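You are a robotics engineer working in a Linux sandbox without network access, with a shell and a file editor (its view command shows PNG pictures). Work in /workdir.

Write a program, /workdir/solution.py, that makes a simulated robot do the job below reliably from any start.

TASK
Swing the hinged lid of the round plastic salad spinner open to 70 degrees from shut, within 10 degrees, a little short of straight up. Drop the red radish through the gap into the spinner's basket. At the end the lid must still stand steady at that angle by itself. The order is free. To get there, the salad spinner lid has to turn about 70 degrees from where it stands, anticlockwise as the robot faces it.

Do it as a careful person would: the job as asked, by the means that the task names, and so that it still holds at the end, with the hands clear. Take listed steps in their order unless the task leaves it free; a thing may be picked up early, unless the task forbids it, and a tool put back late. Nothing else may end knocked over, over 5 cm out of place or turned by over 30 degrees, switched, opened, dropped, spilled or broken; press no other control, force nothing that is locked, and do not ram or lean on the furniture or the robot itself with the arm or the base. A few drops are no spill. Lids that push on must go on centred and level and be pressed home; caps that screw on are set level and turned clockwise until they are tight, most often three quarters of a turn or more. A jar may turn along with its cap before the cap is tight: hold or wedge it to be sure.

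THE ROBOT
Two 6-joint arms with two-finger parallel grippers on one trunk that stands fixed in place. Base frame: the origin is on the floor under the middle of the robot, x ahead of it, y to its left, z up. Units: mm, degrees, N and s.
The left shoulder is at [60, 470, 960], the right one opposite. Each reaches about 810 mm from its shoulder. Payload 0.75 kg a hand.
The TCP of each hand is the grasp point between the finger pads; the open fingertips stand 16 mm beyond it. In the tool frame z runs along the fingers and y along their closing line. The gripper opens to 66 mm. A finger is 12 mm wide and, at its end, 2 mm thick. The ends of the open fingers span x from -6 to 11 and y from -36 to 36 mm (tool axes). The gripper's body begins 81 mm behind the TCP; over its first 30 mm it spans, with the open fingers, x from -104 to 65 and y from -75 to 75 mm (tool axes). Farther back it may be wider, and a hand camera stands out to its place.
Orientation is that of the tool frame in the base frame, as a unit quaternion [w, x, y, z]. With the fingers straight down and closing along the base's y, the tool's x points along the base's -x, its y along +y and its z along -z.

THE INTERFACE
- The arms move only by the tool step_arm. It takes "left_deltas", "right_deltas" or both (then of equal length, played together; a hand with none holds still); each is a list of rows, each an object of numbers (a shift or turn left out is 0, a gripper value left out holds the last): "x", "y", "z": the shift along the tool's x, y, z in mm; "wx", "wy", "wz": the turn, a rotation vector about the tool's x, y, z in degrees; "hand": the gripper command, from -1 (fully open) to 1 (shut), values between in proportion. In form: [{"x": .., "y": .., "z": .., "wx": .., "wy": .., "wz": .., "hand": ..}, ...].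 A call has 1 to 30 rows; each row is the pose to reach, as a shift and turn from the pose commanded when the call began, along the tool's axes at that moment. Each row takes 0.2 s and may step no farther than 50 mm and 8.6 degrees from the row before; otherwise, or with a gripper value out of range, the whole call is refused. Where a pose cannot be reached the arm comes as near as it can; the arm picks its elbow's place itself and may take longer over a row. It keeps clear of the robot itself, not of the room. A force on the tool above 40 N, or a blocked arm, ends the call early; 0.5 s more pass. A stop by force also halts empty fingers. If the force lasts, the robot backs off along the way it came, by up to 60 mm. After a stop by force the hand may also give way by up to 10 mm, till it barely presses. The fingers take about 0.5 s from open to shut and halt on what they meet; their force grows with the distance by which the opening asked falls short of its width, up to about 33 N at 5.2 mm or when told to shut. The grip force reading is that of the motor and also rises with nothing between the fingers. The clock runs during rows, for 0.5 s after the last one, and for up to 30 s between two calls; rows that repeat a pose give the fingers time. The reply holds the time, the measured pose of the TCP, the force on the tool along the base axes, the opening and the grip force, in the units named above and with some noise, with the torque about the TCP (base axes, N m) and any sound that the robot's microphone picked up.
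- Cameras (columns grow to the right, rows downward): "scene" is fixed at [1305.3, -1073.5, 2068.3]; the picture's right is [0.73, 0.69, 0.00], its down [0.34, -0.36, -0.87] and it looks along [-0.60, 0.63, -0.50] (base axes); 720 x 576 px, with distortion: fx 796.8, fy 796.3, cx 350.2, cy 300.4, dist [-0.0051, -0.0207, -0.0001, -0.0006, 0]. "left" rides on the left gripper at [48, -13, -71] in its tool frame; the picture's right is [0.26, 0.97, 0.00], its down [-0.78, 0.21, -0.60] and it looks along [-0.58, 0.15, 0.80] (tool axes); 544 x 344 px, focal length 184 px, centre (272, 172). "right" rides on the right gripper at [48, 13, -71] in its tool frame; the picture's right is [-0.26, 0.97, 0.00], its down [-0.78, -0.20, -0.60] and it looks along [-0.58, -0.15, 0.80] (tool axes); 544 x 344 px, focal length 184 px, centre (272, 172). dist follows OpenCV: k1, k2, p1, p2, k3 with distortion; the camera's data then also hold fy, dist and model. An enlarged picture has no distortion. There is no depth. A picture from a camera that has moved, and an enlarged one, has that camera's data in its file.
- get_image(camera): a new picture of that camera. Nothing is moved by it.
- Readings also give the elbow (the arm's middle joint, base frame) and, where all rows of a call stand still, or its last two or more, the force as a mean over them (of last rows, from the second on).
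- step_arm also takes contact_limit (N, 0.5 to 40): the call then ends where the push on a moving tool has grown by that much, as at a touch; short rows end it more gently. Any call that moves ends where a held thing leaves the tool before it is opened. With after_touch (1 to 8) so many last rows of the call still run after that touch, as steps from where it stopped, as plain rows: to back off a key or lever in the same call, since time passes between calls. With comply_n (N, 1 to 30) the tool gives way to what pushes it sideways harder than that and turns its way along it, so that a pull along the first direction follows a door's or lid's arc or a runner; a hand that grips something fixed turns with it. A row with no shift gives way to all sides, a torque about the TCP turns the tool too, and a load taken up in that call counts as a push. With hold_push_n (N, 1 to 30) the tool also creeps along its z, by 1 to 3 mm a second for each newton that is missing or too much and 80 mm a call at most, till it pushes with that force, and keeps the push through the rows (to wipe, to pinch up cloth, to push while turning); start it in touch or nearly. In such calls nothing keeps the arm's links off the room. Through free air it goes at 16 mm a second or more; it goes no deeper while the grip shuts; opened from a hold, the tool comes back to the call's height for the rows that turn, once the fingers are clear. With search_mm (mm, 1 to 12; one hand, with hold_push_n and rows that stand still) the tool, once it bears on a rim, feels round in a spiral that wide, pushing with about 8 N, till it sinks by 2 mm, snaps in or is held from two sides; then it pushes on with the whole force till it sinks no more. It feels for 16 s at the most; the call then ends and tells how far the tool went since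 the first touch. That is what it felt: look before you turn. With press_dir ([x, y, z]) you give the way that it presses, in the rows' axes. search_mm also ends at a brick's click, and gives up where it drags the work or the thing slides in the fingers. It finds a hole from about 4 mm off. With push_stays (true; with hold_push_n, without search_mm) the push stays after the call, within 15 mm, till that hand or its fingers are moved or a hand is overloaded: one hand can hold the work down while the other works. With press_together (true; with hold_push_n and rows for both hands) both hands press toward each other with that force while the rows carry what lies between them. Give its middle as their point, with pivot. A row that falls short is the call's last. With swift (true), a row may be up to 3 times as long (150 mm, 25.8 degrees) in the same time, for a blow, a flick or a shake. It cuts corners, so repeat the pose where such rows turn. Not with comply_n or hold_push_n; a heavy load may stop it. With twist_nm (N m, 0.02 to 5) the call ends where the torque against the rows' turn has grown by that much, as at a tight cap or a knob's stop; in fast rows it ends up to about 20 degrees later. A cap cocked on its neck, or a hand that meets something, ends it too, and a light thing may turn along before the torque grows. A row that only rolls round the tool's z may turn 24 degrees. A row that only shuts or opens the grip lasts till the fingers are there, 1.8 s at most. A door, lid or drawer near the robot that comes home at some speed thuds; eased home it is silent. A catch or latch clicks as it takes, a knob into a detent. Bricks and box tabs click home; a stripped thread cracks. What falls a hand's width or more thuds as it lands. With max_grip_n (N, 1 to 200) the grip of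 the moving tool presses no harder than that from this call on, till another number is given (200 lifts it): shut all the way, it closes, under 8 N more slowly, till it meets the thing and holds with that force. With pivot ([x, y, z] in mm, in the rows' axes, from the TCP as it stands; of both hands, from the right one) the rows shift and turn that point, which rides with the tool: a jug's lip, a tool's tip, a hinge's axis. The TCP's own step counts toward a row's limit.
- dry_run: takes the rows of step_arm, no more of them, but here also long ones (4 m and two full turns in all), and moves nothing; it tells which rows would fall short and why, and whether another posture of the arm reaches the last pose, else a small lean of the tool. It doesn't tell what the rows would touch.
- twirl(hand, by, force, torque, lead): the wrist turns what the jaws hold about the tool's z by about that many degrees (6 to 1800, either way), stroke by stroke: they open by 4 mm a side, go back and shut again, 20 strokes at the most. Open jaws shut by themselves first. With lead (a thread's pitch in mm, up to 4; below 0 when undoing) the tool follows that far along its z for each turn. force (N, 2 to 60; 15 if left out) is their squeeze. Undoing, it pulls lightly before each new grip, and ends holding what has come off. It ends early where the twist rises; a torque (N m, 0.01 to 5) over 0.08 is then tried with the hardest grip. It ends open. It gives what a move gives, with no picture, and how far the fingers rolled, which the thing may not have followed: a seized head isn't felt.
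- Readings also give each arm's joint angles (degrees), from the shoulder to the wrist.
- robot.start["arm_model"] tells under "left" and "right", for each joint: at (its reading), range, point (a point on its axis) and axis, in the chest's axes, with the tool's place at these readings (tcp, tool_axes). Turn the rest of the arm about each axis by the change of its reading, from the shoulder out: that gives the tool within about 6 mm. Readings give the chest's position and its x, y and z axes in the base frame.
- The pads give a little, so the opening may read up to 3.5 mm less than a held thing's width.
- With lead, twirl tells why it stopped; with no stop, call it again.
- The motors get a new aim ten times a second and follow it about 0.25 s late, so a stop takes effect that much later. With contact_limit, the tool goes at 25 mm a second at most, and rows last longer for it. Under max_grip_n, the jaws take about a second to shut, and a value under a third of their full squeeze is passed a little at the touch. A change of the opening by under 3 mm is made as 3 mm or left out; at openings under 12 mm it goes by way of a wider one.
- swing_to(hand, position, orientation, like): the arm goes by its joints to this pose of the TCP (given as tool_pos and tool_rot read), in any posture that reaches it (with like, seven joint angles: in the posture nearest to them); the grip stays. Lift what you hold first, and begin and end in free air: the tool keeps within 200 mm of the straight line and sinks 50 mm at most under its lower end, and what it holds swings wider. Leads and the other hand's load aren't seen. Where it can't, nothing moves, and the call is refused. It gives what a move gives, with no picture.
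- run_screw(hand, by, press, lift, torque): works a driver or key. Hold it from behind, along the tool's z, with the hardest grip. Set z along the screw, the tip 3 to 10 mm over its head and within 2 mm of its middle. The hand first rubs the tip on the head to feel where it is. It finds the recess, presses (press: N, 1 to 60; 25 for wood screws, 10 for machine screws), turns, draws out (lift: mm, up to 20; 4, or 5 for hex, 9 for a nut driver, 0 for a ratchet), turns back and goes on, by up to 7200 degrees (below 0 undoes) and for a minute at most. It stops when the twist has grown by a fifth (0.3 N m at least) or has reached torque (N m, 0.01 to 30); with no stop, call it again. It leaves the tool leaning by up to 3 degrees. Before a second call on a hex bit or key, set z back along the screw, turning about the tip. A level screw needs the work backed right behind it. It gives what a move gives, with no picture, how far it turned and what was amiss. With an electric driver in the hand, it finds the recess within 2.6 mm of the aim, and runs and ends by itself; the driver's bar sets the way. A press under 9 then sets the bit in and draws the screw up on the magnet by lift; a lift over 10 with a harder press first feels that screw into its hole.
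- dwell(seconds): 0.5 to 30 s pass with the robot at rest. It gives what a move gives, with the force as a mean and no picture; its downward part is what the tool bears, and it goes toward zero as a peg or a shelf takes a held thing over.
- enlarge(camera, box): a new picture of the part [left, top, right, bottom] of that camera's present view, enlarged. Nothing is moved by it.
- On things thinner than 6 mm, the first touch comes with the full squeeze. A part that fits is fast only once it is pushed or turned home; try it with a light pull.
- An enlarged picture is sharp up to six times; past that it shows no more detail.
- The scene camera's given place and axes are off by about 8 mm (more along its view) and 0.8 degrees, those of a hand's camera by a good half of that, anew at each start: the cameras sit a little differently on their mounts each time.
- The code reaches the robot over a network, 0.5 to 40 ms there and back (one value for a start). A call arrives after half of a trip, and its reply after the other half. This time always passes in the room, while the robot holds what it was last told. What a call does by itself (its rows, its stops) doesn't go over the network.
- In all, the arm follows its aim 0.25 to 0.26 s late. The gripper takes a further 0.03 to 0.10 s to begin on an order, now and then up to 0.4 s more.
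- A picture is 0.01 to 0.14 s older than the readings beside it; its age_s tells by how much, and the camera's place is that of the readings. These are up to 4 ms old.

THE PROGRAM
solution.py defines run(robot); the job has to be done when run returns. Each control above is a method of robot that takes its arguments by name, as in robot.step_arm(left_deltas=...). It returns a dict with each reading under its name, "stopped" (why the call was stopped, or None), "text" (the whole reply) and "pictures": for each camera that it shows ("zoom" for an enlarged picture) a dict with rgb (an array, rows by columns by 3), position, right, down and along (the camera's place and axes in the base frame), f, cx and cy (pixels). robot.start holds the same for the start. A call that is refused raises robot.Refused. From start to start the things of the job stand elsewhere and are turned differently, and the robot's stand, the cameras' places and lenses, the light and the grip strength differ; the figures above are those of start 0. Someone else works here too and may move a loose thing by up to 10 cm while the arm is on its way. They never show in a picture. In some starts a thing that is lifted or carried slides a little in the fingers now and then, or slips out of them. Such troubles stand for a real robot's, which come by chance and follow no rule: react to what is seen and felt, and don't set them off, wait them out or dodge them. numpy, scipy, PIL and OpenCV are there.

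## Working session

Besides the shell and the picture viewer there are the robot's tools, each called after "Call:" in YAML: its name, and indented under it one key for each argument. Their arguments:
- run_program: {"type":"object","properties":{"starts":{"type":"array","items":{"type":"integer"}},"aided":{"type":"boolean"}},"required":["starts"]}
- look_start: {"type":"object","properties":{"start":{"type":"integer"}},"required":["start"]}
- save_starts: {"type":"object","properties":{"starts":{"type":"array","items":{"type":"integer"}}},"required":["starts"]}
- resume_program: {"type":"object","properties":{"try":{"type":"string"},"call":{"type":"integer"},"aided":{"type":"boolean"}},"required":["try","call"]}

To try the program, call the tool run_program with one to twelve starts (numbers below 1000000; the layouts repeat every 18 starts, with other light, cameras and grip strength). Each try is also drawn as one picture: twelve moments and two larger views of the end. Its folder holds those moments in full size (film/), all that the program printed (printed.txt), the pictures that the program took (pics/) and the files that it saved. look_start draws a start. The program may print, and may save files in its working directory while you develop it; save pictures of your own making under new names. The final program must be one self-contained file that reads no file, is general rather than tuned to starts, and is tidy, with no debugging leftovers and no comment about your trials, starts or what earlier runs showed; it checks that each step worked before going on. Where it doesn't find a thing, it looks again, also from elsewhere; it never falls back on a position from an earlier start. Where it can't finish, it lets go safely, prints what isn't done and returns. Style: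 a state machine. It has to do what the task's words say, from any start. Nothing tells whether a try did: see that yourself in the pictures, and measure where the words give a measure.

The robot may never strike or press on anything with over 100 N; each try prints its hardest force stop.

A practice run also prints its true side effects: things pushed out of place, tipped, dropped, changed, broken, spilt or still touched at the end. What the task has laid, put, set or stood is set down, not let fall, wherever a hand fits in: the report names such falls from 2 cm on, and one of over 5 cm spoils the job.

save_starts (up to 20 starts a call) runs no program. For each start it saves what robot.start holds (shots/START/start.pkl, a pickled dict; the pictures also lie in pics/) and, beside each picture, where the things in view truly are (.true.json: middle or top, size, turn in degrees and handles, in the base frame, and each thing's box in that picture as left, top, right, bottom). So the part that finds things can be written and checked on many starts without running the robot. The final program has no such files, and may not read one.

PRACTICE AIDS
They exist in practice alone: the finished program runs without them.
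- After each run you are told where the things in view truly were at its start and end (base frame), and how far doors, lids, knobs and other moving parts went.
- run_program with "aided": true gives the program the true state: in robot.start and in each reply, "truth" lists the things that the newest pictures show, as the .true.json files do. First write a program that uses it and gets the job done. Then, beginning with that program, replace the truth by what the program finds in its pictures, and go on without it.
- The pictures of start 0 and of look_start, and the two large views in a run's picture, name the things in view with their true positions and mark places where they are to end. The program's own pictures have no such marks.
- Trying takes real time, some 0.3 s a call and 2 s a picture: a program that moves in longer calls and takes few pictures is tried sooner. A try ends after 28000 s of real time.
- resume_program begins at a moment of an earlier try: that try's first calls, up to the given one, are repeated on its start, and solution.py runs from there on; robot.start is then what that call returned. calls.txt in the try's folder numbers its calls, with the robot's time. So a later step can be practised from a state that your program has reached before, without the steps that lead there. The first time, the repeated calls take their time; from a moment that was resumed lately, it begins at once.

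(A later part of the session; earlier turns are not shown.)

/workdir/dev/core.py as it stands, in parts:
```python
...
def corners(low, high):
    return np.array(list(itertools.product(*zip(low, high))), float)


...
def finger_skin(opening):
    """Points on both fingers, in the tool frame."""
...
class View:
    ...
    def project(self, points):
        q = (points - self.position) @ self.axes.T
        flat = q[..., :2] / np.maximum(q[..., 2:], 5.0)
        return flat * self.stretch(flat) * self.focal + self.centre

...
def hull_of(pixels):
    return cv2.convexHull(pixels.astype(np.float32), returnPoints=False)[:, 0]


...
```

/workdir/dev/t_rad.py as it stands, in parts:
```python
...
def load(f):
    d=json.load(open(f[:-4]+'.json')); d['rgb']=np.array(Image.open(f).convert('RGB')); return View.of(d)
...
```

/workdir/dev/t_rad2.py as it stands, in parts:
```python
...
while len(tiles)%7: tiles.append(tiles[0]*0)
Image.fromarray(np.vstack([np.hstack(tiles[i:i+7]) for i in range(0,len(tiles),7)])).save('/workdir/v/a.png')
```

```bash
cd /workdir/dev && cat src/f_job.py; cat trace.py; cat t_drop2.py
```

```text
# ---------------------------------------------------------------- the job

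class Job:
    """The states of the job. Each does one step, checks it and returns the state that comes next."""

    VISITS = {"decide": 40, "swing_lid": 24, "inspect_lid": 14, "recover": 8}
    USUAL_VISITS = 9
    GOOD_MATCH = 0.55

    def __init__(self, robot):
        self.robot = robot
        self.arms = self.left, self.right = Arm(robot, "left"), Arm(robot, "right")
        self.hand = self.left       # the arm at work
        self.spinner = None
        self.lid_aim = LID_GOAL + 2
        self.hook = None            # set while the left hand is astride the lid
        self.radish = None
        self.grasp_axes = None
        self.counter_felt = None    # height of the radish's middle where the working hand took it
        self.dropped = False

    def run(self):
        visits = Counter()
        state = self.find_spinner
        while state:
            name = state.__name__
            visits[name] += 1
            if visits[name] > self.VISITS.get(name, self.USUAL_VISITS):
                return self.give_up()
            try:
                state = state()
            except (Trouble, self.robot.Refused) as trouble:
                print(f"{name}: {trouble}")
                state = self.recover

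    # ------------------------------------------------------------ helpers

    @property
    def room(self):
        return Room(self.spinner)

    @property
    def lid_is_set(self):
        return self.spinner is not None and abs(self.spinner.angle - LID_GOAL) <= LID_SLACK

    def use(self, arm):
        if arm is not self.hand:
            self.hand.park(self.room)
            self.hand = arm

    def scene(self):
        return View.of(self.robot.get_image(camera="scene")["pictures"]["scene"])

    def lookouts(self):
        """Pictures of the counter: from the fixed camera, then from each hand, raised and turned inward."""
        yield self.scene()
        for arm, inward in ((self.left, -1), (self.right, 1)):
            for heading, tilt in ((35, 30), (60, 30), (50, 10), (10, 25)):
                tcp = arm.chain.shoulder + turn(Z, inward * heading) @ [300, 0, 300]
                goal = arm.solve(tcp, tool_axes(inward * heading, tilt))
                if self.spinner:
                    self.use(arm)
                    arm.travel(goal, self.room)
                else:
                    arm.follow(arm.spaced([arm.joints, goal], 25.0))
                yield arm.look()
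            yield self.scene()
            if not self.spinner:
                arm.follow(arm.spaced([arm.joints, arm.rest], 25.0))

    def see_spinner(self, doubt):
        """Bring the spinner's pose and the left hand's skew up to date. False if it is not seen."""
        spinner, rotation, match = refind_spinner(self.left.look(), self.spinner, doubt)
        if match >= self.GOOD_MATCH:
            self.spinner = replace(spinner, angle=max(spinner.angle, 0.0))
            self.left.skew = rotation @ self.left.skew
        return match >= self.GOOD_MATCH

    def expect_spinner(self, angle_doubt=1.0):
        """Look at the spinner from close by and make sure that it still stands where it did."""
        before = self.spinner
        if not self.see_spinner((5, 5, 5, 0.7, angle_doubt, 2)):
            raise Trouble("the lid is not seen from here")
        if np.linalg.norm(self.spinner.foot - before.foot) > 25:
            raise Trouble("the spinner has moved")

    def radish_in(self, view, rise=0.0, doubt=12.0):
        """Where this picture shows the radish, lying so far above the counter and within reach; or None."""
        sightings = sorted(red_balls(view), key=lambda sighting: sighting.spread / sighting.distance)
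        for sighting in sightings:
            place = sighting.at_level(self.room.counter + rise + RADISH_RADIUS, doubt)
            if place is not None and 150 < place[0] < Room.DEPTH and any(
                    np.linalg.norm(place - arm.chain.shoulder) < 800 for arm in self.arms):
                return place
        return None

    def radish_in_hand(self):
        """Where the hand's camera shows the radish between the fingers, in the tool frame; or None."""
        arm = self.hand
        places = [(sighting.place - arm.tcp) @ arm.axes for sighting in red_balls(arm.look())]
        return next((place for place in places if np.linalg.norm(place - HELD) < 25), None)

    def expect_radish_held(self):
        if not self.hand.holds_radish:
            raise Trouble("the radish has left the fingers")

    # ------------------------------------------------------------ finding out how things stand

    def find_spinner(self):
        level = self.left.chain.shoulder[2] + 80
        for view in self.lookouts():
            spinner, _, match = find_shut_spinner(view, level, 4.0 if view.blind else 0.3)
            if match > 0.45:
                self.spinner = spinner
                return self.inspect_lid
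        raise Trouble("the spinner is not in sight")

    def inspect_lid(self):
        """Measure the spinner's place and the lid's angle with the left hand's camera."""
        self.use(self.left)
        if self.spinner.angle < 30:
            views = itertools.product((35, 50), (200, 260), (15, 0, 30))
        else:
            views = itertools.product((60, 70, 50), (220, 260), (50, 40, 30))
        target = (self.spinner.on_lid(Spinner.TOP * Z) * 2 + self.spinner.on_bowl(Spinner.RIM * Z)) / 3
        for joints in itertools.islice(viewpoints(self.left, self.room, target, views), 0, 8, 2):
            self.left.travel(joints, self.room)
            if self.see_spinner((25, 25, 25, 1, 3 if self.spinner.angle else 0.01, 4)):
                return self.decide
        return self.find_spinner

    def decide(self):
        if self.hand.holds_radish:
            return self.carry_to_gap if self.lid_is_set and self.hand is self.left else self.set_radish_down
        if not self.lid_is_set:
            return self.hook_tab
        return self.finish if self.dropped else self.find_radish

    # ------------------------------------------------------------ the lid

    def hook_tab(self):
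        self.use(self.left)
        arm, hook = self.left, plan_hook(self.left, self.spinner)
        arm.travel(arm.solve(*hook.pose(self.spinner, self.spinner.angle, 10, 70)), self.room)
        self.expect_spinner()
        arm.settle(*hook.pose(self.spinner, self.spinner.angle, 10, 35), tolerance=3.0)
        for _ in range(3):
            self.expect_spinner()
            pose = hook.pose(self.spinner, self.spinner.angle, 10)
            if np.linalg.norm(arm.tcp - pose[0]) < 4:
                self.hook = hook
                return self.swing_lid
            arm.settle(*pose, tolerance=2.5)
        raise Trouble("the finger does not get under the tab")

    def swing_lid(self):
        """One leg of the lid's arc: the lower finger lifts it, or the upper one eases it down."""
        arm, hook = self.left, self.hook
        change = np.clip(self.lid_aim - self.spinner.angle, -20, 20)
        if abs(change) < 2:
            return self.let_go_of_lid
        slack = hook.gap if change < 0 else 0.0
        arc = np.linspace(hook.angle_of(self.spinner, arm.tcp), self.spinner.angle + change - slack, 5)
        with suppress(Halt):    # the picture tells how far the lid has come
            arm.slide([hook.pose(self.spinner, angle) for angle in arc[1:]], step=7.0)
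        pushed = hook.angle_of(self.spinner, arm.tcp) + slack
        self.spinner = replace(self.spinner, angle=max(pushed, 0.0))
        self.expect_spinner(angle_doubt=4.0)
        if abs(self.spinner.angle - pushed) > 6:
            raise Trouble("the lid does not follow the finger")
        return self.swing_lid if abs(self.lid_aim - self.spinner.angle) > 3 else self.let_go_of_lid

    def let_go_of_lid(self):
        """Take the finger off the tab, and draw it out only if the lid stays where it is."""
        arm, hook, angle = self.left, self.hook, self.spinner.angle
        arm.slide([hook.pose(self.spinner, angle, 20)], step=7.0)
        self.robot.dwell(seconds=3)
        self.expect_spinner(angle_doubt=4.0)
        if self.spinner.angle < angle - 2:
            if self.lid_aim >= LID_GOAL + LID_SLACK - 1:
                raise Trouble("the lid does not stand by itself")
            self.lid_aim += 2.5
            return self.swing_lid
        arm.slide([hook.pose(self.spinner, angle, 20, back) for back in (35, 70)])
        self.hook = None
        return self.inspect_lid

    # ------------------------------------------------------------ the radish

    def find_radish(self):
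        for view in self.lookouts():
            self.radish = self.radish_in(view, doubt=20.0)
            if self.radish is not None:
                return self.check_basket if self.spinner.off_axis(self.radish) < 100 else self.approach_radish
        return self.check_basket

    def approach_radish(self):
        """Look at the radish from above with the hand that is to take it: the left one if it can."""
        arms = [arm for arm in self.arms if plan_grasp(arm, self.spinner, self.radish) is not None]
        self.use(arms[0] if arms else min(self.arms, key=lambda a: np.linalg.norm(self.radish - a.chain.shoulder)))
        arm = self.hand
        views = itertools.product((15, 25, 35, 45, 55), (170, 220), (0, 20, -20))
        for joints in itertools.islice(viewpoints(arm, self.room, self.radish, views), 0, 4, 3):
            arm.travel(joints, self.room)
            place = self.radish_in(arm.look())
            if place is not None:
                break
        else:
            return self.find_radish
        self.radish = place
        for taker in (arm, *self.arms):
            self.grasp_axes = plan_grasp(taker, self.spinner, place)
            if self.grasp_axes is not None:
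                return self.reach_radish if taker is arm else self.approach_radish
        raise Trouble("neither hand can take the radish where it lies")

    def reach_radish(self):
        """Bring the open fingers round the radish, looking again after every move."""
        arm, axes = self.hand, self.grasp_axes
        arm.travel(arm.solve(*holding_pose(self.radish, axes, 70)), self.room)
        for back in (32, 0, 0, 0, 0, 0):
            place = self.radish_in(arm.look(), doubt=8.0)
            if place is None:
                return self.find_radish
            moved, self.radish = np.linalg.norm(place - self.radish), place
            if moved > 20:
                arm.back_off(50)
                return self.approach_radish
            if np.all(np.abs((place - arm.tcp) @ arm.axes - HELD) < (2.2, 4.0, 3.5)):
                return self.take_radish
            arm.settle(*holding_pose(place, axes, back), tolerance=2.5 if back else 1.5)
        raise Trouble("the fingers do not get round the radish")

    def take_radish(self):
        arm = self.hand
        arm.shut()
        held = self.radish_in_hand() if arm.holds_radish else None
        if held is None or abs(held[0] - PAD_X) > 6:
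            arm.release()
            arm.back_off(70)
            return self.approach_radish
        self.counter_felt = (arm.tcp + arm.axes @ held)[2]
        arm.back_off(35)
        self.expect_radish_held()
        return self.decide

    def set_radish_down(self):
        """Put the radish on the counter where both hands reach it."""
        arm = self.hand
        place = plan_handover(self.arms, self.spinner)
        axes = plan_grasp(arm, self.spinner, place)
        place[2] = self.counter_felt
        arm.travel(arm.solve(*holding_pose(place, axes, 35)), self.room)
        self.expect_radish_held()
        held = self.radish_in_hand()
        place[2] += 0.0 if held is None else (axes @ (HELD - held))[2]
        arm.settle(*holding_pose(place, axes, 8), tolerance=3.0)
        arm.settle(*holding_pose(place, axes), tolerance=2.0)
        arm.release()
        arm.back_off(70)
        self.radish = self.radish_in(arm.look())
        return self.approach_radish if self.lid_is_set and self.radish is not None else self.decide

    def carry_to_gap(self):
        arm = self.left
        self.drop = spot, axes, way = plan_drop(arm, self.spinner)
        arm.travel(arm.solve(*holding_pose(self.spinner.on_bowl(spot), axes, way)), self.room)
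        self.expect_radish_held()
        return self.drop_radish

    def drop_radish(self):
        arm, (spot, axes, way) = self.left, self.drop
        self.expect_spinner()
        place = self.spinner.on_bowl(spot)
        arm.slide([holding_pose(place, axes, back) for back in (way / 2, 0)])
        arm.release()
        arm.slide([holding_pose(place, axes, back) for back in (way / 2, way)])
        return self.check_basket

    def check_basket(self):
        """Look into the basket, from one side after another, till the radish is seen on its floor."""
        self.use(self.left)
        target = self.spinner.on_bowl(Spinner.FLOOR * Z)
        views = [(tilt, distance, swing) for distance in (190, 240) for swing in (30, 45, 15) for tilt in (25, 35, 45)]
        for joints in itertools.islice(viewpoints(self.left, self.room, target, views), 4):
            self.left.travel(joints, self.room)
            place = self.radish_in(self.left.look(), rise=Spinner.FLOOR)
            self.dropped = place is not None and self.spinner.off_axis(place) < 95
            if self.dropped:
                return self.inspect_lid
            if place is not None:
                break
        return self.find_radish

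    # ------------------------------------------------------------ the end, and what goes wrong

    def finish(self):
        """See that the lid stays put, and take the hands away."""
        angle = self.spinner.angle
        self.robot.dwell(seconds=5)
        self.expect_spinner(angle_doubt=3.0)
        if abs(self.spinner.angle - angle) > 1.5 or not self.lid_is_set:
            return self.decide
        self.left.park(self.room)
        print(f"Done: the lid stands at {self.spinner.angle:.0f} degrees and the radish lies in the basket.")
        return None

    def withdraw(self):
        """Get the working hand into free air; a lid that it bears is first laid down."""
        arm, hook, self.hook = self.hand, self.hook, None
        if hook and self.spinner.angle < LID_GOAL - LID_SLACK:
            arc = np.linspace(hook.angle_of(self.spinner, arm.tcp), -2, 9)
            if abs(arc[0] - self.spinner.angle) < 6:
                arm.slide([hook.pose(self.spinner, angle) for angle in arc[1:]], step=7.0)
                self.spinner = replace(self.spinner, angle=0.0)
        if self.spinner and arm.clearance(arm.joints, self.room) < 30:
            arm.back_off(70)
        if not arm.holds_radish and arm.opening < FULL_OPENING - 1:
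            arm.release()

    def recover(self):
        self.withdraw()
        if self.spinner is None:
            return self.find_spinner
        return self.decide if self.hand is self.right and self.hand.holds_radish else self.inspect_lid

    def give_up(self):
        steps = [self.withdraw]
        if self.hand.holds_radish:
            steps.append(self.set_radish_down)
        if self.spinner:
            steps.append(lambda: self.hand.park(self.room))
        for step in steps:
            with suppress(Trouble, self.robot.Refused):
                step()
        if not self.lid_is_set:
            print(f"Not done: the lid does not stand at {LID_GOAL:.0f} degrees.")
        if not self.dropped:
            print("Not done: the radish was not seen in the basket.")
        if self.lid_is_set and self.dropped:
            print("Not done: the last check of the lid could not be made.")


def run(robot):
    Job(robot).run()


# ---- development trace
np.set_printoptions(suppress=True, precision=1, linewidth=200)
def _wrap(cls, name, show):
    f = getattr(cls, name)
    def g(self, *a, **k):
        r = f(self, *a, **k); show(self, r, *a, **k); return r
    g.__name__ = name
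    setattr(cls, name, g)
_T = {'t': 0, 'F': 0}
def _take(arm, r, reply):
    _T['t'] = reply['time_s']; _T['F'] = max(_T['F'], np.linalg.norm(reply[arm.side + '_contact_force']))
_wrap(Arm, 'take', _take)
def _state(job, r):
    print(f"[{_T['t']:.0f}s F{_T['F']:.0f}] -> {r.__name__ if r else None} {job.hand.side[0]} open {job.hand.opening:.1f}"); _T['F'] = 0
for _n in 'find_spinner inspect_lid hook_tab swing_lid let_go_of_lid find_radish approach_radish reach_radish take_radish set_radish_down carry_to_gap drop_radish check_basket finish recover'.split():
    _wrap(Job, _n, _state)
_rf = refind_spinner
def refind_spinner(*a):
    f = _rf(*a); print(f'    lid {f[0].foot} yaw {f[0].yaw:.1f} ang {f[0].angle:.1f} turn {to_rotvec(f[1])} m {f[2]:.2f}'); return f
_wrap(Job, 'radish_in', lambda j, r, v, **k: print('    rad', r, '' if r is None or not v.blind else ((r - j.hand.tcp) @ j.hand.axes, j.hand.mount.offset, round(float(np.linalg.norm(r - v.position)))), [round(b.distance) for b in red_balls(v)]))
_wrap(Job, 'radish_in_hand', lambda j, r: print('    held', r))
from t_plan import *
from scipy.optimize import differential_evolution, minimize
r=R(); r.start=pickle.load(open('/workdir/shots/0/start.pkl','rb')); L=Arm(r,'left'); print(len(L.body))
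for c in ((530,100),(580,150),(530,150),(580,200),(530,200)):
    sp=Spinner(np.array([*c,910.]),0,73); room=Room(sp)
    for margin in (10,13):
        def f(v,show=False):
            axes=tool_axes(*v[3:]); way=max((121+40-v[2])/-axes[2,2],30)
            qs=[L.chain.inverse(*holding_pose(sp.on_bowl(v[:3]),axes,b)) for b in np.linspace(0,way,5)]
            if any(q is None for q in qs): return 2000
            qs=np.array(qs); cl=L.clearance(qs,room)
            if show: print('   ',round(cl),qs[:,2].min().round(),round(way),end=' ')
            return v[2]+0.8*np.hypot(v[0],v[1])+15*max(0,margin-cl)+15*max(0,44-qs[:,2].min())
        t0=time.time()
        o=differential_evolution(f,[(-45,45),(-45,45),(35,150),(-40,60),(10,60),(-35,35)],maxiter=45,popsize=8,seed=1,polish=False)
        f(o.x,True); print(c,margin,round(o.fun),o.x,round(time.time()-t0,1),flush=True)
```

```bash
cd /workdir/dev && cat t_plan.py; ls; ls ..; ls ../tries 2>/dev/null | tail; nproc
```

```text
from core import *
import pickle,json,time
np.set_printoptions(suppress=True,precision=0,linewidth=180)
class R: pass
def desc(axes):
    z=axes[:,2]; t=np.degrees(np.arccos(-z[2])); h=bearing(z) if t>1 else 0
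    r=to_rotvec(tool_axes(h,t).T@axes)[2]; return f'h{h:.0f} t{t:.0f} r{r:.0f}'
if __name__=='__main__':
  seen=set()
  for s in range(18):
    r=R(); r.start=pickle.load(open(f'/workdir/shots/{s}/start.pkl','rb'))
    t=json.load(open(f'/workdir/shots/{s}/pics/000_scene.true.json')); t=t if isinstance(t,list) else t['things']
    rad=[np.array(x['centre']) for x in t if x['name']=='radish'][0]; c=[np.array(x['centre']) for x in t if x['name']=='salad spinner lid'][0]
    L,Rr=Arm(r,'left'),Arm(r,'right'); sp=Spinner(np.r_[c[:2],910.]); op=replace(sp,angle=72)
    t0=time.time(); g=[plan_grasp(a,op,rad) for a in (L,Rr)]
    print(s,c[:2],rad[:2],[None if x is None else desc(x) for x in g],round(time.time()-t0,1))
    if tuple(c) not in seen:
        seen.add(tuple(c))
        t0=time.time(); h=plan_hook(L,sp); print('   hook',desc(h.axes),h.tcp+h.axes@[2.5,33,16],round(h.gap),round(time.time()-t0,1))
        t0=time.time(); p=plan_handover((L,Rr),op); print('   relay',p,[desc(plan_grasp(a,op,p)) for a in (L,Rr)],round(time.time()-t0,1))
        t0=time.time(); d=plan_drop(L,op); print('   drop',d[0],desc(d[1]),round(d[2]),round(time.time()-t0,1))
armx.py
build.sh
core.py
e_fric.py
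e_hold.py
e_try1.py
explore1.py
explore2.py
explore3.py
explore4.py
fingers.py
fitgeo.py
fric.py
fric2.py
fric3.py
grid.py
kin.py
lidfit.py
mont.py
ref.py
room.py
src
t1.py
t2.py
t3.py
t_drop.py
t_drop2.py
t_hook.py
t_hook2.py
t_plan.py
t_rad.py
t_rad2.py
t_scene.py
t_vis.py
tips0.py
trace.py
vis0.py
dev
pics
runs
shots
solution.py
start0
v
2
```

```bash
cd /workdir && cat shots/0/pics/000_scene.true.json | head -80; ls runs; ls runs/011*; 
```

```text
{"time_s": 0.0, "things": [{"name": "salad spinner lid", "centre": [530.0, 200.0, 1039.0], "handles": [[530.0, 70.0, 1038.0]], "moves": "turns", "axis": [-1.0, 0.0, 0.0], "pivot": [530.0, 327.0, 1036.0], "now": -0.0, "shut_open": [0.0, 100.0], "box": [437, 349, 545, 413]}, {"name": "radish", "centre": [343.0, -13.0, 924.0], "size": [26.0, 30.0, 29.0], "yaw": 8.0, "tilt": 0, "foot_top_z": [910.0, 939.0], "box": [357, 422, 370, 434]}, {"name": "walnut", "centre": [265.0, 450.0, 925.0], "size": [37.0, 30.0, 30.0], "yaw": -90.0, "tilt": 0, "foot_top_z": [910.0, 940.0], "box": [453, 329, 465, 341]}, {"name": "salad spinner crank", "centre": [579.0, 200.0, 1082.0], "handles": [[590.0, 200.0, 1091.0]], "moves": "turns", "axis": [0.0, 0.0, -1.0], "pivot": [530.0, 200.0, 1046.0], "now": 0.0, "shut_open": [0.0, 360.0], "box": [490, 362, 522, 382]}, {"name": "salad spinner", "centre": [530.0, 211.0, 970.0], "size": [230.0, 247.0, 120.0], "yaw": 0.0, "tilt": 0, "foot_top_z": [910.0, 1030.0], "box": [439, 385, 542, 454]}, {"name": "spinner basket", "centre": [530.0, 200.0, 953.0], "moves": "turns", "axis": [0.0, 0.0, -1.0], "pivot": [530.0, 200.0, 960.0], "now": 0.0, "shut_open": [0.0, 360.0], "box": [446, 395, 532, 447]}]}002_start0
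003_start0
004_start0
005_start0
006_start1
006_start12
006_start5
008_start0
008_start16
009_start0
009_start16
010_start0
010_start1
010_start16
010_start2
010_start3
010_start5
011_start0
011_start16
012_start1
012_start16
012_start22
012_start3
runs/011_start0:
calls.txt
film
film.png
pics
printed.txt
solution.py

runs/011_start16:
calls.txt
film
film.png
pics
printed.txt
solution.py
```

```bash
cd /workdir && cat runs/011_start0/printed.txt | tail -50; ls runs/011_start0/film
```

```text
[0s F2] -> inspect_lid l open 66.0
    lid [529.7 201.5 909.3] yaw 0.0 ang -0.3 turn [ 2.9 -1.8 -1.1] m 0.92
[5s F17] -> decide l open 66.0
    lid [531.6 210.5 907.7] yaw -0.1 ang -0.1 turn [-0.  -0.8  0.3] m 0.93
    lid [532.6 210.9 906.3] yaw -0.0 ang -0.2 turn [ 0.1  0.5 -0.4] m 0.94
    lid [532.3 210.6 905.6] yaw -0.0 ang -0.1 turn [ 0.   0.2 -0. ] m 0.99
[23s F26] -> swing_lid l open 66.0
    lid [531.  210.4 905.7] yaw -0.2 ang 18.8 turn [0.2 0.  0.6] m 0.95
[27s F13] -> swing_lid l open 66.0
    lid [530.1 210.3 905.7] yaw -0.2 ang 39.4 turn [0.2 0.1 0.6] m 0.96
[32s F26] -> swing_lid l open 66.0
    lid [538.2 212.8 897.5] yaw -0.3 ang 59.5 turn [ 0.9  0.2 -0.4] m 0.85
[37s F23] -> swing_lid l open 66.0
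    lid [530.8 211.2 906.9] yaw -0.1 ang 73.4 turn [0.  0.2 0.3] m 0.88
[40s F19] -> let_go_of_lid l open 66.0
    lid [530.3 211.5 906.1] yaw -0.2 ang 73.6 turn [0.  0.3 0.5] m 0.90
[50s F18] -> inspect_lid l open 66.0
    lid [536.9 211.9 910.3] yaw -0.1 ang 73.9 turn [-1.2 -1.8 -1.2] m 0.81
[59s F13] -> decide l open 66.0
    rad [353.9 -29.1 925.7]  [1781]
[59s F0] -> approach_radish l open 66.0
    rad [341.3  -5.3 929.1] (array([  6.2,   0.4, 157.3]), array([-3.4,  2.4,  6.9]), 225) [221]
[65s F20] -> reach_radish l open 66.0
    rad [342.9  -9.6 924.2] (array([-4.7, -1.2, 78.7]), array([-3.1,  2.4,  6.9]), 152) [152]
    rad [344.  -11.8 922.6] (array([ 1.3, -1.6, 39.4]), array([-3.4,  2.4,  7.4]), 112) [113]
    rad [343.9 -12.  923.9] (array([2.1, 0.2, 6.3]), array([-3.1,  2.6,  6.9]), 83) [83]
[74s F9] -> take_radish l open 66.0
    held [ 6.  -0.7  1.4]
[79s F9] -> decide l open 25.4
[94s F21] -> drop_radish l open 25.4
    lid [533.5 209.1 909.7] yaw 0.0 ang 73.8 turn [ 0.4  0.6 -1. ] m 0.64
[103s F19] -> check_basket l open 66.0
    rad [579.8 217.7 931.8] (array([-69.1,   7.3, 262.6]), array([-3.4,  1.9,  7.4]), 346) [373]
[106s F13] -> inspect_lid l open 66.0
    lid [536.8 209.1 909.3] yaw -0.0 ang 74.4 turn [-1.2 -0.6  1. ] m 0.81
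[109s F16] -> decide l open 66.0
    lid [536.4 209.6 907.8] yaw -0.1 ang 74.3 turn [-0.   0.2  0. ] m 0.82
Done: the lid stands at 74 degrees and the radish lies in the basket.
[121s F16] -> None l open 66.0
00_0s.png
01_14s.png
02_20s.png
03_37s.png
04_43s.png
05_56s.png
06_60s.png
07_70s.png
08_77s.png
09_99s.png
10_106s.png
11_121s.png
```

View /workdir/runs/011_start0/film.png

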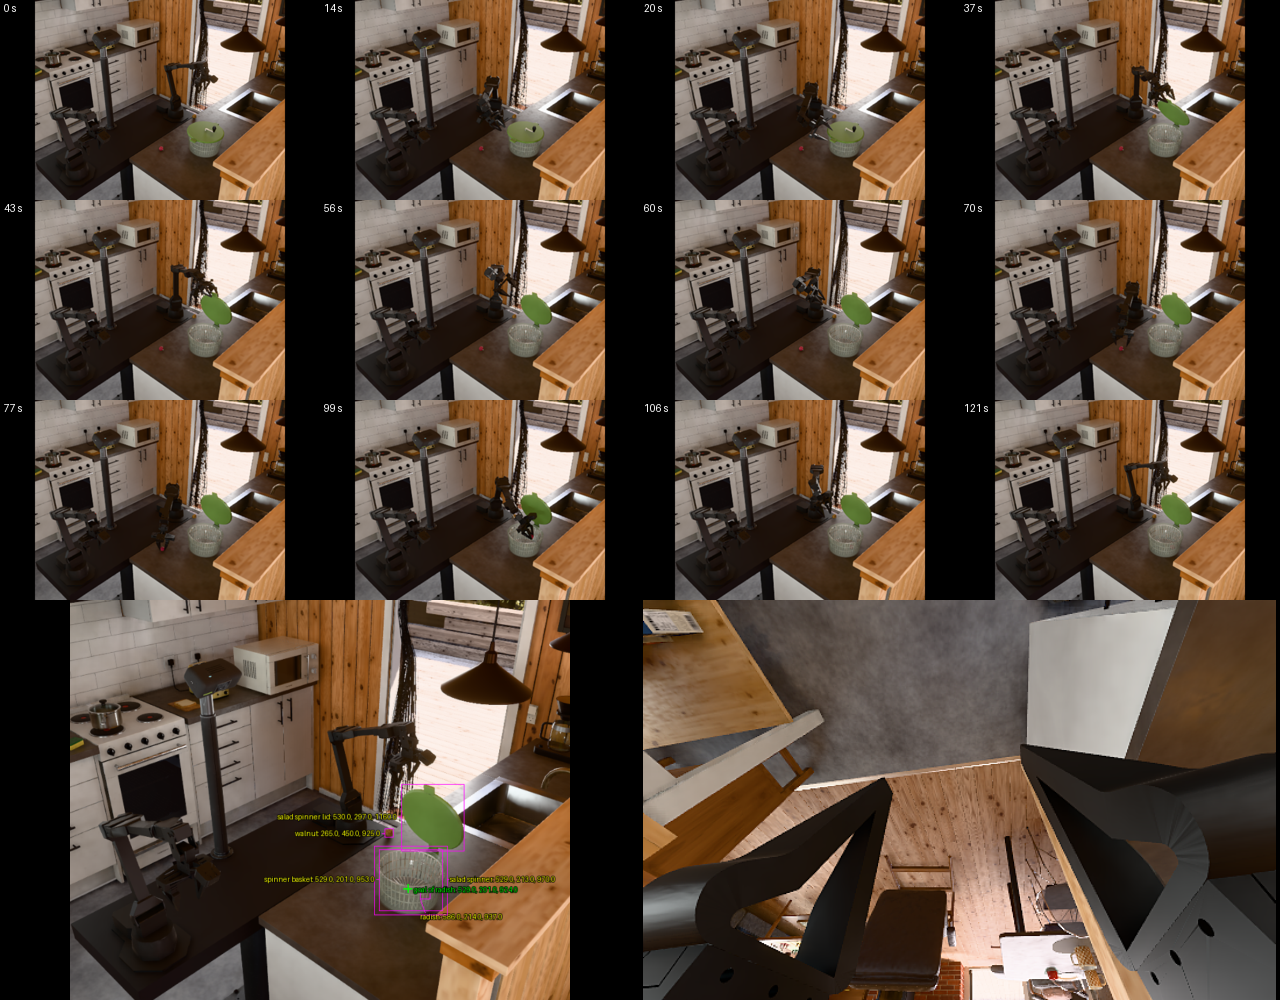

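```bash
cd /workdir && python - <<'E'
import json
for s in range(36):
    t=json.load(open(f'shots/{s}/pics/000_scene.true.json'))['things']
    print(s,[(x['name'].replace('salad spinner','ss'),[int(v) for v in x['centre'][:2]], x.get('size')) for x in t if x['name'] not in('salad spinner crank','spinner basket','salad spinner')])
E
ls runs/011_start0/pics | head -40; cat runs/011_start0/calls.txt | cut -c1-150 | head -70
```

```text
0 [('ss lid', [530, 200], None), ('radish', [343, -13], [26.0, 30.0, 29.0]), ('walnut', [265, 450], [37.0, 30.0, 30.0])]
1 [('ss lid', [530, 150], None), ('radish', [289, -164], [26.0, 30.0, 29.0]), ('walnut', [400, 348], [37.0, 30.0, 30.0])]
2 [('ss lid', [530, 150], None), ('radish', [517, -34], [26.0, 30.0, 29.0]), ('walnut', [587, 400], [37.0, 30.0, 30.0])]
3 [('ss lid', [530, 200], None), ('radish', [431, -87], [26.0, 30.0, 29.0]), ('walnut', [485, 450], [37.0, 30.0, 30.0])]
4 [('ss lid', [580, 200], None), ('radish', [459, -8], [26.0, 30.0, 29.0]), ('walnut', [481, 450], [37.0, 30.0, 30.0])]
5 [('ss lid', [580, 150], None), ('radish', [346, -64], [26.0, 30.0, 29.0]), ('walnut', [450, 472], [37.0, 30.0, 30.0])]
6 [('ss lid', [530, 150], None), ('radish', [309, -171], [26.0, 30.0, 29.0]), ('walnut', [314, 400], [37.0, 30.0, 30.0])]
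7 [('ss lid', [530, 200], None), ('radish', [409, -158], [26.0, 30.0, 29.0]), ('walnut', [332, 450], [37.0, 30.0, 30.0])]
8 [('ss lid', [530, 200], None), ('radish', [414, 47], [26.0, 30.0, 29.0]), ('walnut', [488, 450], [37.0, 30.0, 30.0])]
9 [('ss lid', [530, 150], None), ('radish', [363, -33], [26.0, 30.0, 29.0]), ('walnut', [400, 451], [37.0, 30.0, 30.0])]
10 [('ss lid', [530, 100], None), ('radish', [414, -149], [26.0, 30.0, 29.0]), ('walnut', [519, 350], [37.0, 30.0, 30.0])]
11 [('ss lid', [530, 150], None), ('radish', [347, -225], [26.0, 30.0, 29.0]), ('walnut', [400, 362], [37.0, 30.0, 30.0])]
12 [('ss lid', [530, 200], None), ('radish', [456, -22], [26.0, 30.0, 29.0]), ('walnut', [339, 450], [37.0, 30.0, 30.0])]
13 [('ss lid', [530, 150], None), ('radish', [370, 41], [26.0, 30.0, 29.0]), ('walnut', [266, 400], [37.0, 30.0, 30.0])]
14 [('ss lid', [530, 150], None), ('radish', [394, -85], [26.0, 30.0, 29.0]), ('walnut', [400, 367], [37.0, 30.0, 30.0])]
15 [('ss lid', [580, 200], None), ('radish', [359, 116], [26.0, 30.0, 29.0]), ('walnut', [368, 450], [37.0, 30.0, 30.0])]
16 [('ss lid', [530, 100], None), ('radish', [461, -188], [26.0, 30.0, 29.0]), ('walnut', [332, 350], [37.0, 30.0, 30.0])]
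17 [('ss lid', [530, 150], None), ('radish', [340, 62], [26.0, 30.0, 29.0]), ('walnut', [400, 478], [37.0, 30.0, 30.0])]
18 [('ss lid', [530, 200], None), ('radish', [343, -13], [26.0, 30.0, 29.0]), ('walnut', [265, 450], [37.0, 30.0, 30.0])]
19 [('ss lid', [530, 150], None), ('radish', [289, -164], [26.0, 30.0, 29.0]), ('walnut', [400, 348], [37.0, 30.0, 30.0])]
20 [('ss lid', [530, 150], None), ('radish', [517, -34], [26.0, 30.0, 29.0]), ('walnut', [587, 400], [37.0, 30.0, 30.0])]
21 [('ss lid', [530, 200], None), ('radish', [431, -87], [26.0, 30.0, 29.0]), ('walnut', [485, 450], [37.0, 30.0, 30.0])]
22 [('ss lid', [580, 200], None), ('radish', [459, -8], [26.0, 30.0, 29.0]), ('walnut', [481, 450], [37.0, 30.0, 30.0])]
23 [('ss lid', [580, 150], None), ('radish', [346, -64], [26.0, 30.0, 29.0]), ('walnut', [450, 472], [37.0, 30.0, 30.0])]
24 [('ss lid', [530, 150], None), ('radish', [309, -171], [26.0, 30.0, 29.0]), ('walnut', [314, 400], [37.0, 30.0, 30.0])]
25 [('ss lid', [530, 200], None), ('radish', [409, -158], [26.0, 30.0, 29.0]), ('walnut', [332, 450], [37.0, 30.0, 30.0])]
26 [('ss lid', [530, 200], None), ('radish', [414, 47], [26.0, 30.0, 29.0]), ('walnut', [488, 450], [37.0, 30.0, 30.0])]
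27 [('ss lid', [530, 150], None), ('radish', [363, -33], [26.0, 30.0, 29.0]), ('walnut', [400, 451], [37.0, 30.0, 30.0])]
28 [('ss lid', [530, 100], None), ('radish', [414, -149], [26.0, 30.0, 29.0]), ('walnut', [519, 350], [37.0, 30.0, 30.0])]
29 [('ss lid', [530, 150], None), ('radish', [347, -225], [26.0, 30.0, 29.0]), ('walnut', [400, 362], [37.0, 30.0, 30.0])]
30 [('ss lid', [530, 200], None), ('radish', [456, -22], [26.0, 30.0, 29.0]), ('walnut', [339, 450], [37.0, 30.0, 30.0])]
31 [('ss lid', [530, 150], None), ('radish', [370, 41], [26.0, 30.0, 29.0]), ('walnut', [266, 400], [37.0, 30.0, 30.0])]
32 [('ss lid', [530, 150], None), ('radish', [394, -85], [26.0, 30.0, 29.0]), ('walnut', [400, 367], [37.0, 30.0, 30.0])]
33 [('ss lid', [580, 200], None), ('radish', [359, 116], [26.0, 30.0, 29.0]), ('walnut', [368, 450], [37.0, 30.0, 30.0])]
34 [('ss lid', [530, 100], None), ('radish', [461, -188], [26.0, 30.0, 29.0]), ('walnut', [332, 350], [37.0, 30.0, 30.0])]
35 [('ss lid', [530, 150], None), ('radish', [340, 62], [26.0, 30.0, 29.0]), ('walnut', [400, 478], [37.0, 30.0, 30.0])]
000_left.json
000_left.png
000_right.json
000_right.png
000_scene.json
000_scene.png
001_scene.json
001_scene.png
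003_left.json
003_left.png
007_left.json
007_left.png
010_left.json
010_left.png
012_left.json
012_left.png
015_left.json
015_left.png
017_left.json
017_left.png
020_left.json
020_left.png
022_left.json
022_left.png
026_left.json
026_left.png
032_left.json
032_left.png
033_scene.json
033_scene.png
036_left.json
036_left.png
038_left.json
038_left.png
042_left.json
042_left.png
044_left.json
044_left.png
047_left.json
047_left.png
1 1.6 s get_image
2 5.3 s step_arm
3 5.3 s get_image
4 13.5 s step_arm
5 17.2 s step_arm
6 17.3 s get_image
7 20.0 s step_arm
8 20.0 s get_image
9 22.6 s step_arm
10 22.6 s get_image
11 27.4 s step_arm
12 27.4 s get_image
13 32.1 s step_arm
14 32.1 s get_image
15 36.9 s step_arm
16 36.9 s get_image
17 40.4 s step_arm
18 40.4 s get_image
19 42.6 s step_arm
20 46.1 s dwell
21 46.1 s get_image
22 49.5 s step_arm
23 56.1 s step_arm
24 58.9 s step_arm
25 58.9 s get_image
26 60.0 s get_image
27 65.2 s step_arm
28 65.2 s get_image
29 67.6 s step_arm
30 67.6 s get_image
31 70.3 s step_arm
32 71.2 s step_arm
33 71.3 s get_image
34 73.8 s step_arm
35 73.8 s get_image
36 77.5 s step_arm
37 77.5 s get_image
38 79.0 s step_arm
39 93.6 s step_arm
40 93.7 s get_image
41 98.9 s step_arm
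42 100.4 s step_arm
43 103.1 s step_arm
44 105.9 s step_arm
45 106.0 s get_image
46 109.2 s step_arm
47 109.2 s get_image
48 115.7 s dwell
49 115.7 s get_image
50 121.1 s step_arm
```

```bash
cd /workdir/dev && ls ../runs/011_start0/pics | tail -22 | grep png; sed -n 1,40p t_rad.py
```

```text
032_left.png
033_scene.png
036_left.png
038_left.png
042_left.png
044_left.png
047_left.png
051_left.png
058_left.png
060_left.png
063_left.png
from core import *
import json,glob,pickle
from PIL import Image
np.set_printoptions(suppress=True,precision=1,linewidth=180)
def load(f):
    d=json.load(open(f[:-4]+'.json')); d['rgb']=np.array(Image.open(f).convert('RGB')); return View.of(d)
if __name__=='__main__':
  for s in range(36):
    t=json.load(open(f'/workdir/shots/{s}/pics/000_scene.true.json')); t=t if isinstance(t,list) else t['things']
    rad=[np.array(x['centre']) for x in t if x['name']=='radish']
    v=load(f'/workdir/shots/{s}/pics/000_scene.png'); out=[]
    S=red_balls(v)
    for b in S:
        p=b.at_level(924,15)
        if p is not None and 200<p[0]<850 and abs(p[1])<650: out.append((p-rad[0] if rad else p, round(b.distance/np.linalg.norm(p-v.position),2), round(b.spread/b.distance,2)))
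    print(s,len(S),bool(rad),*out)
```

```bash
cd /workdir/dev && cat > t_blind.py <<'E'
from t_rad import *
ims=[]
for run,n,o in (('011_start0','051',25.4),('011_start0','058',66),('011_start0','020',66),('011_start0','047',25.4)):
    f=f'/workdir/runs/{run}/pics/{n}_left.png'; v=load(f)
    right,down,along=np.array([[0.26,0.97,0],[-0.78,0.21,-0.60],[-0.58,0.15,0.80]])
    ax=Rotation.from_matrix(np.array([right,down,along])).as_matrix()
    it=replace(v,position=np.array([48,-13,-71.])+[-3.3,2.4,7],axes=ax)
    im=cv2.resize(v.rgb.astype(np.uint8),None,fx=1.5,fy=1.5)
    fs=finger_skin(o)
    for side in (-1,1):
        p=it.project(fs[fs[:,1]*side>=0]); cv2.polylines(im,[(p[hull_of(p)]*1.5).astype(np.int32)],True,(255,0,0))
        b=corners((-20,o/2+8,-66),(26,o/2+48,-32))*[1,side,1]
        p=it.project(b); cv2.polylines(im,[(p[hull_of(p)]*1.5).astype(np.int32)],True,(0,255,255))
    ims.append(im)
Image.fromarray(np.vstack([np.hstack(ims[:2]),np.hstack(ims[2:])])).save('/workdir/v/a.png')
E
python t_blind.py
```

```text
(no output)
```

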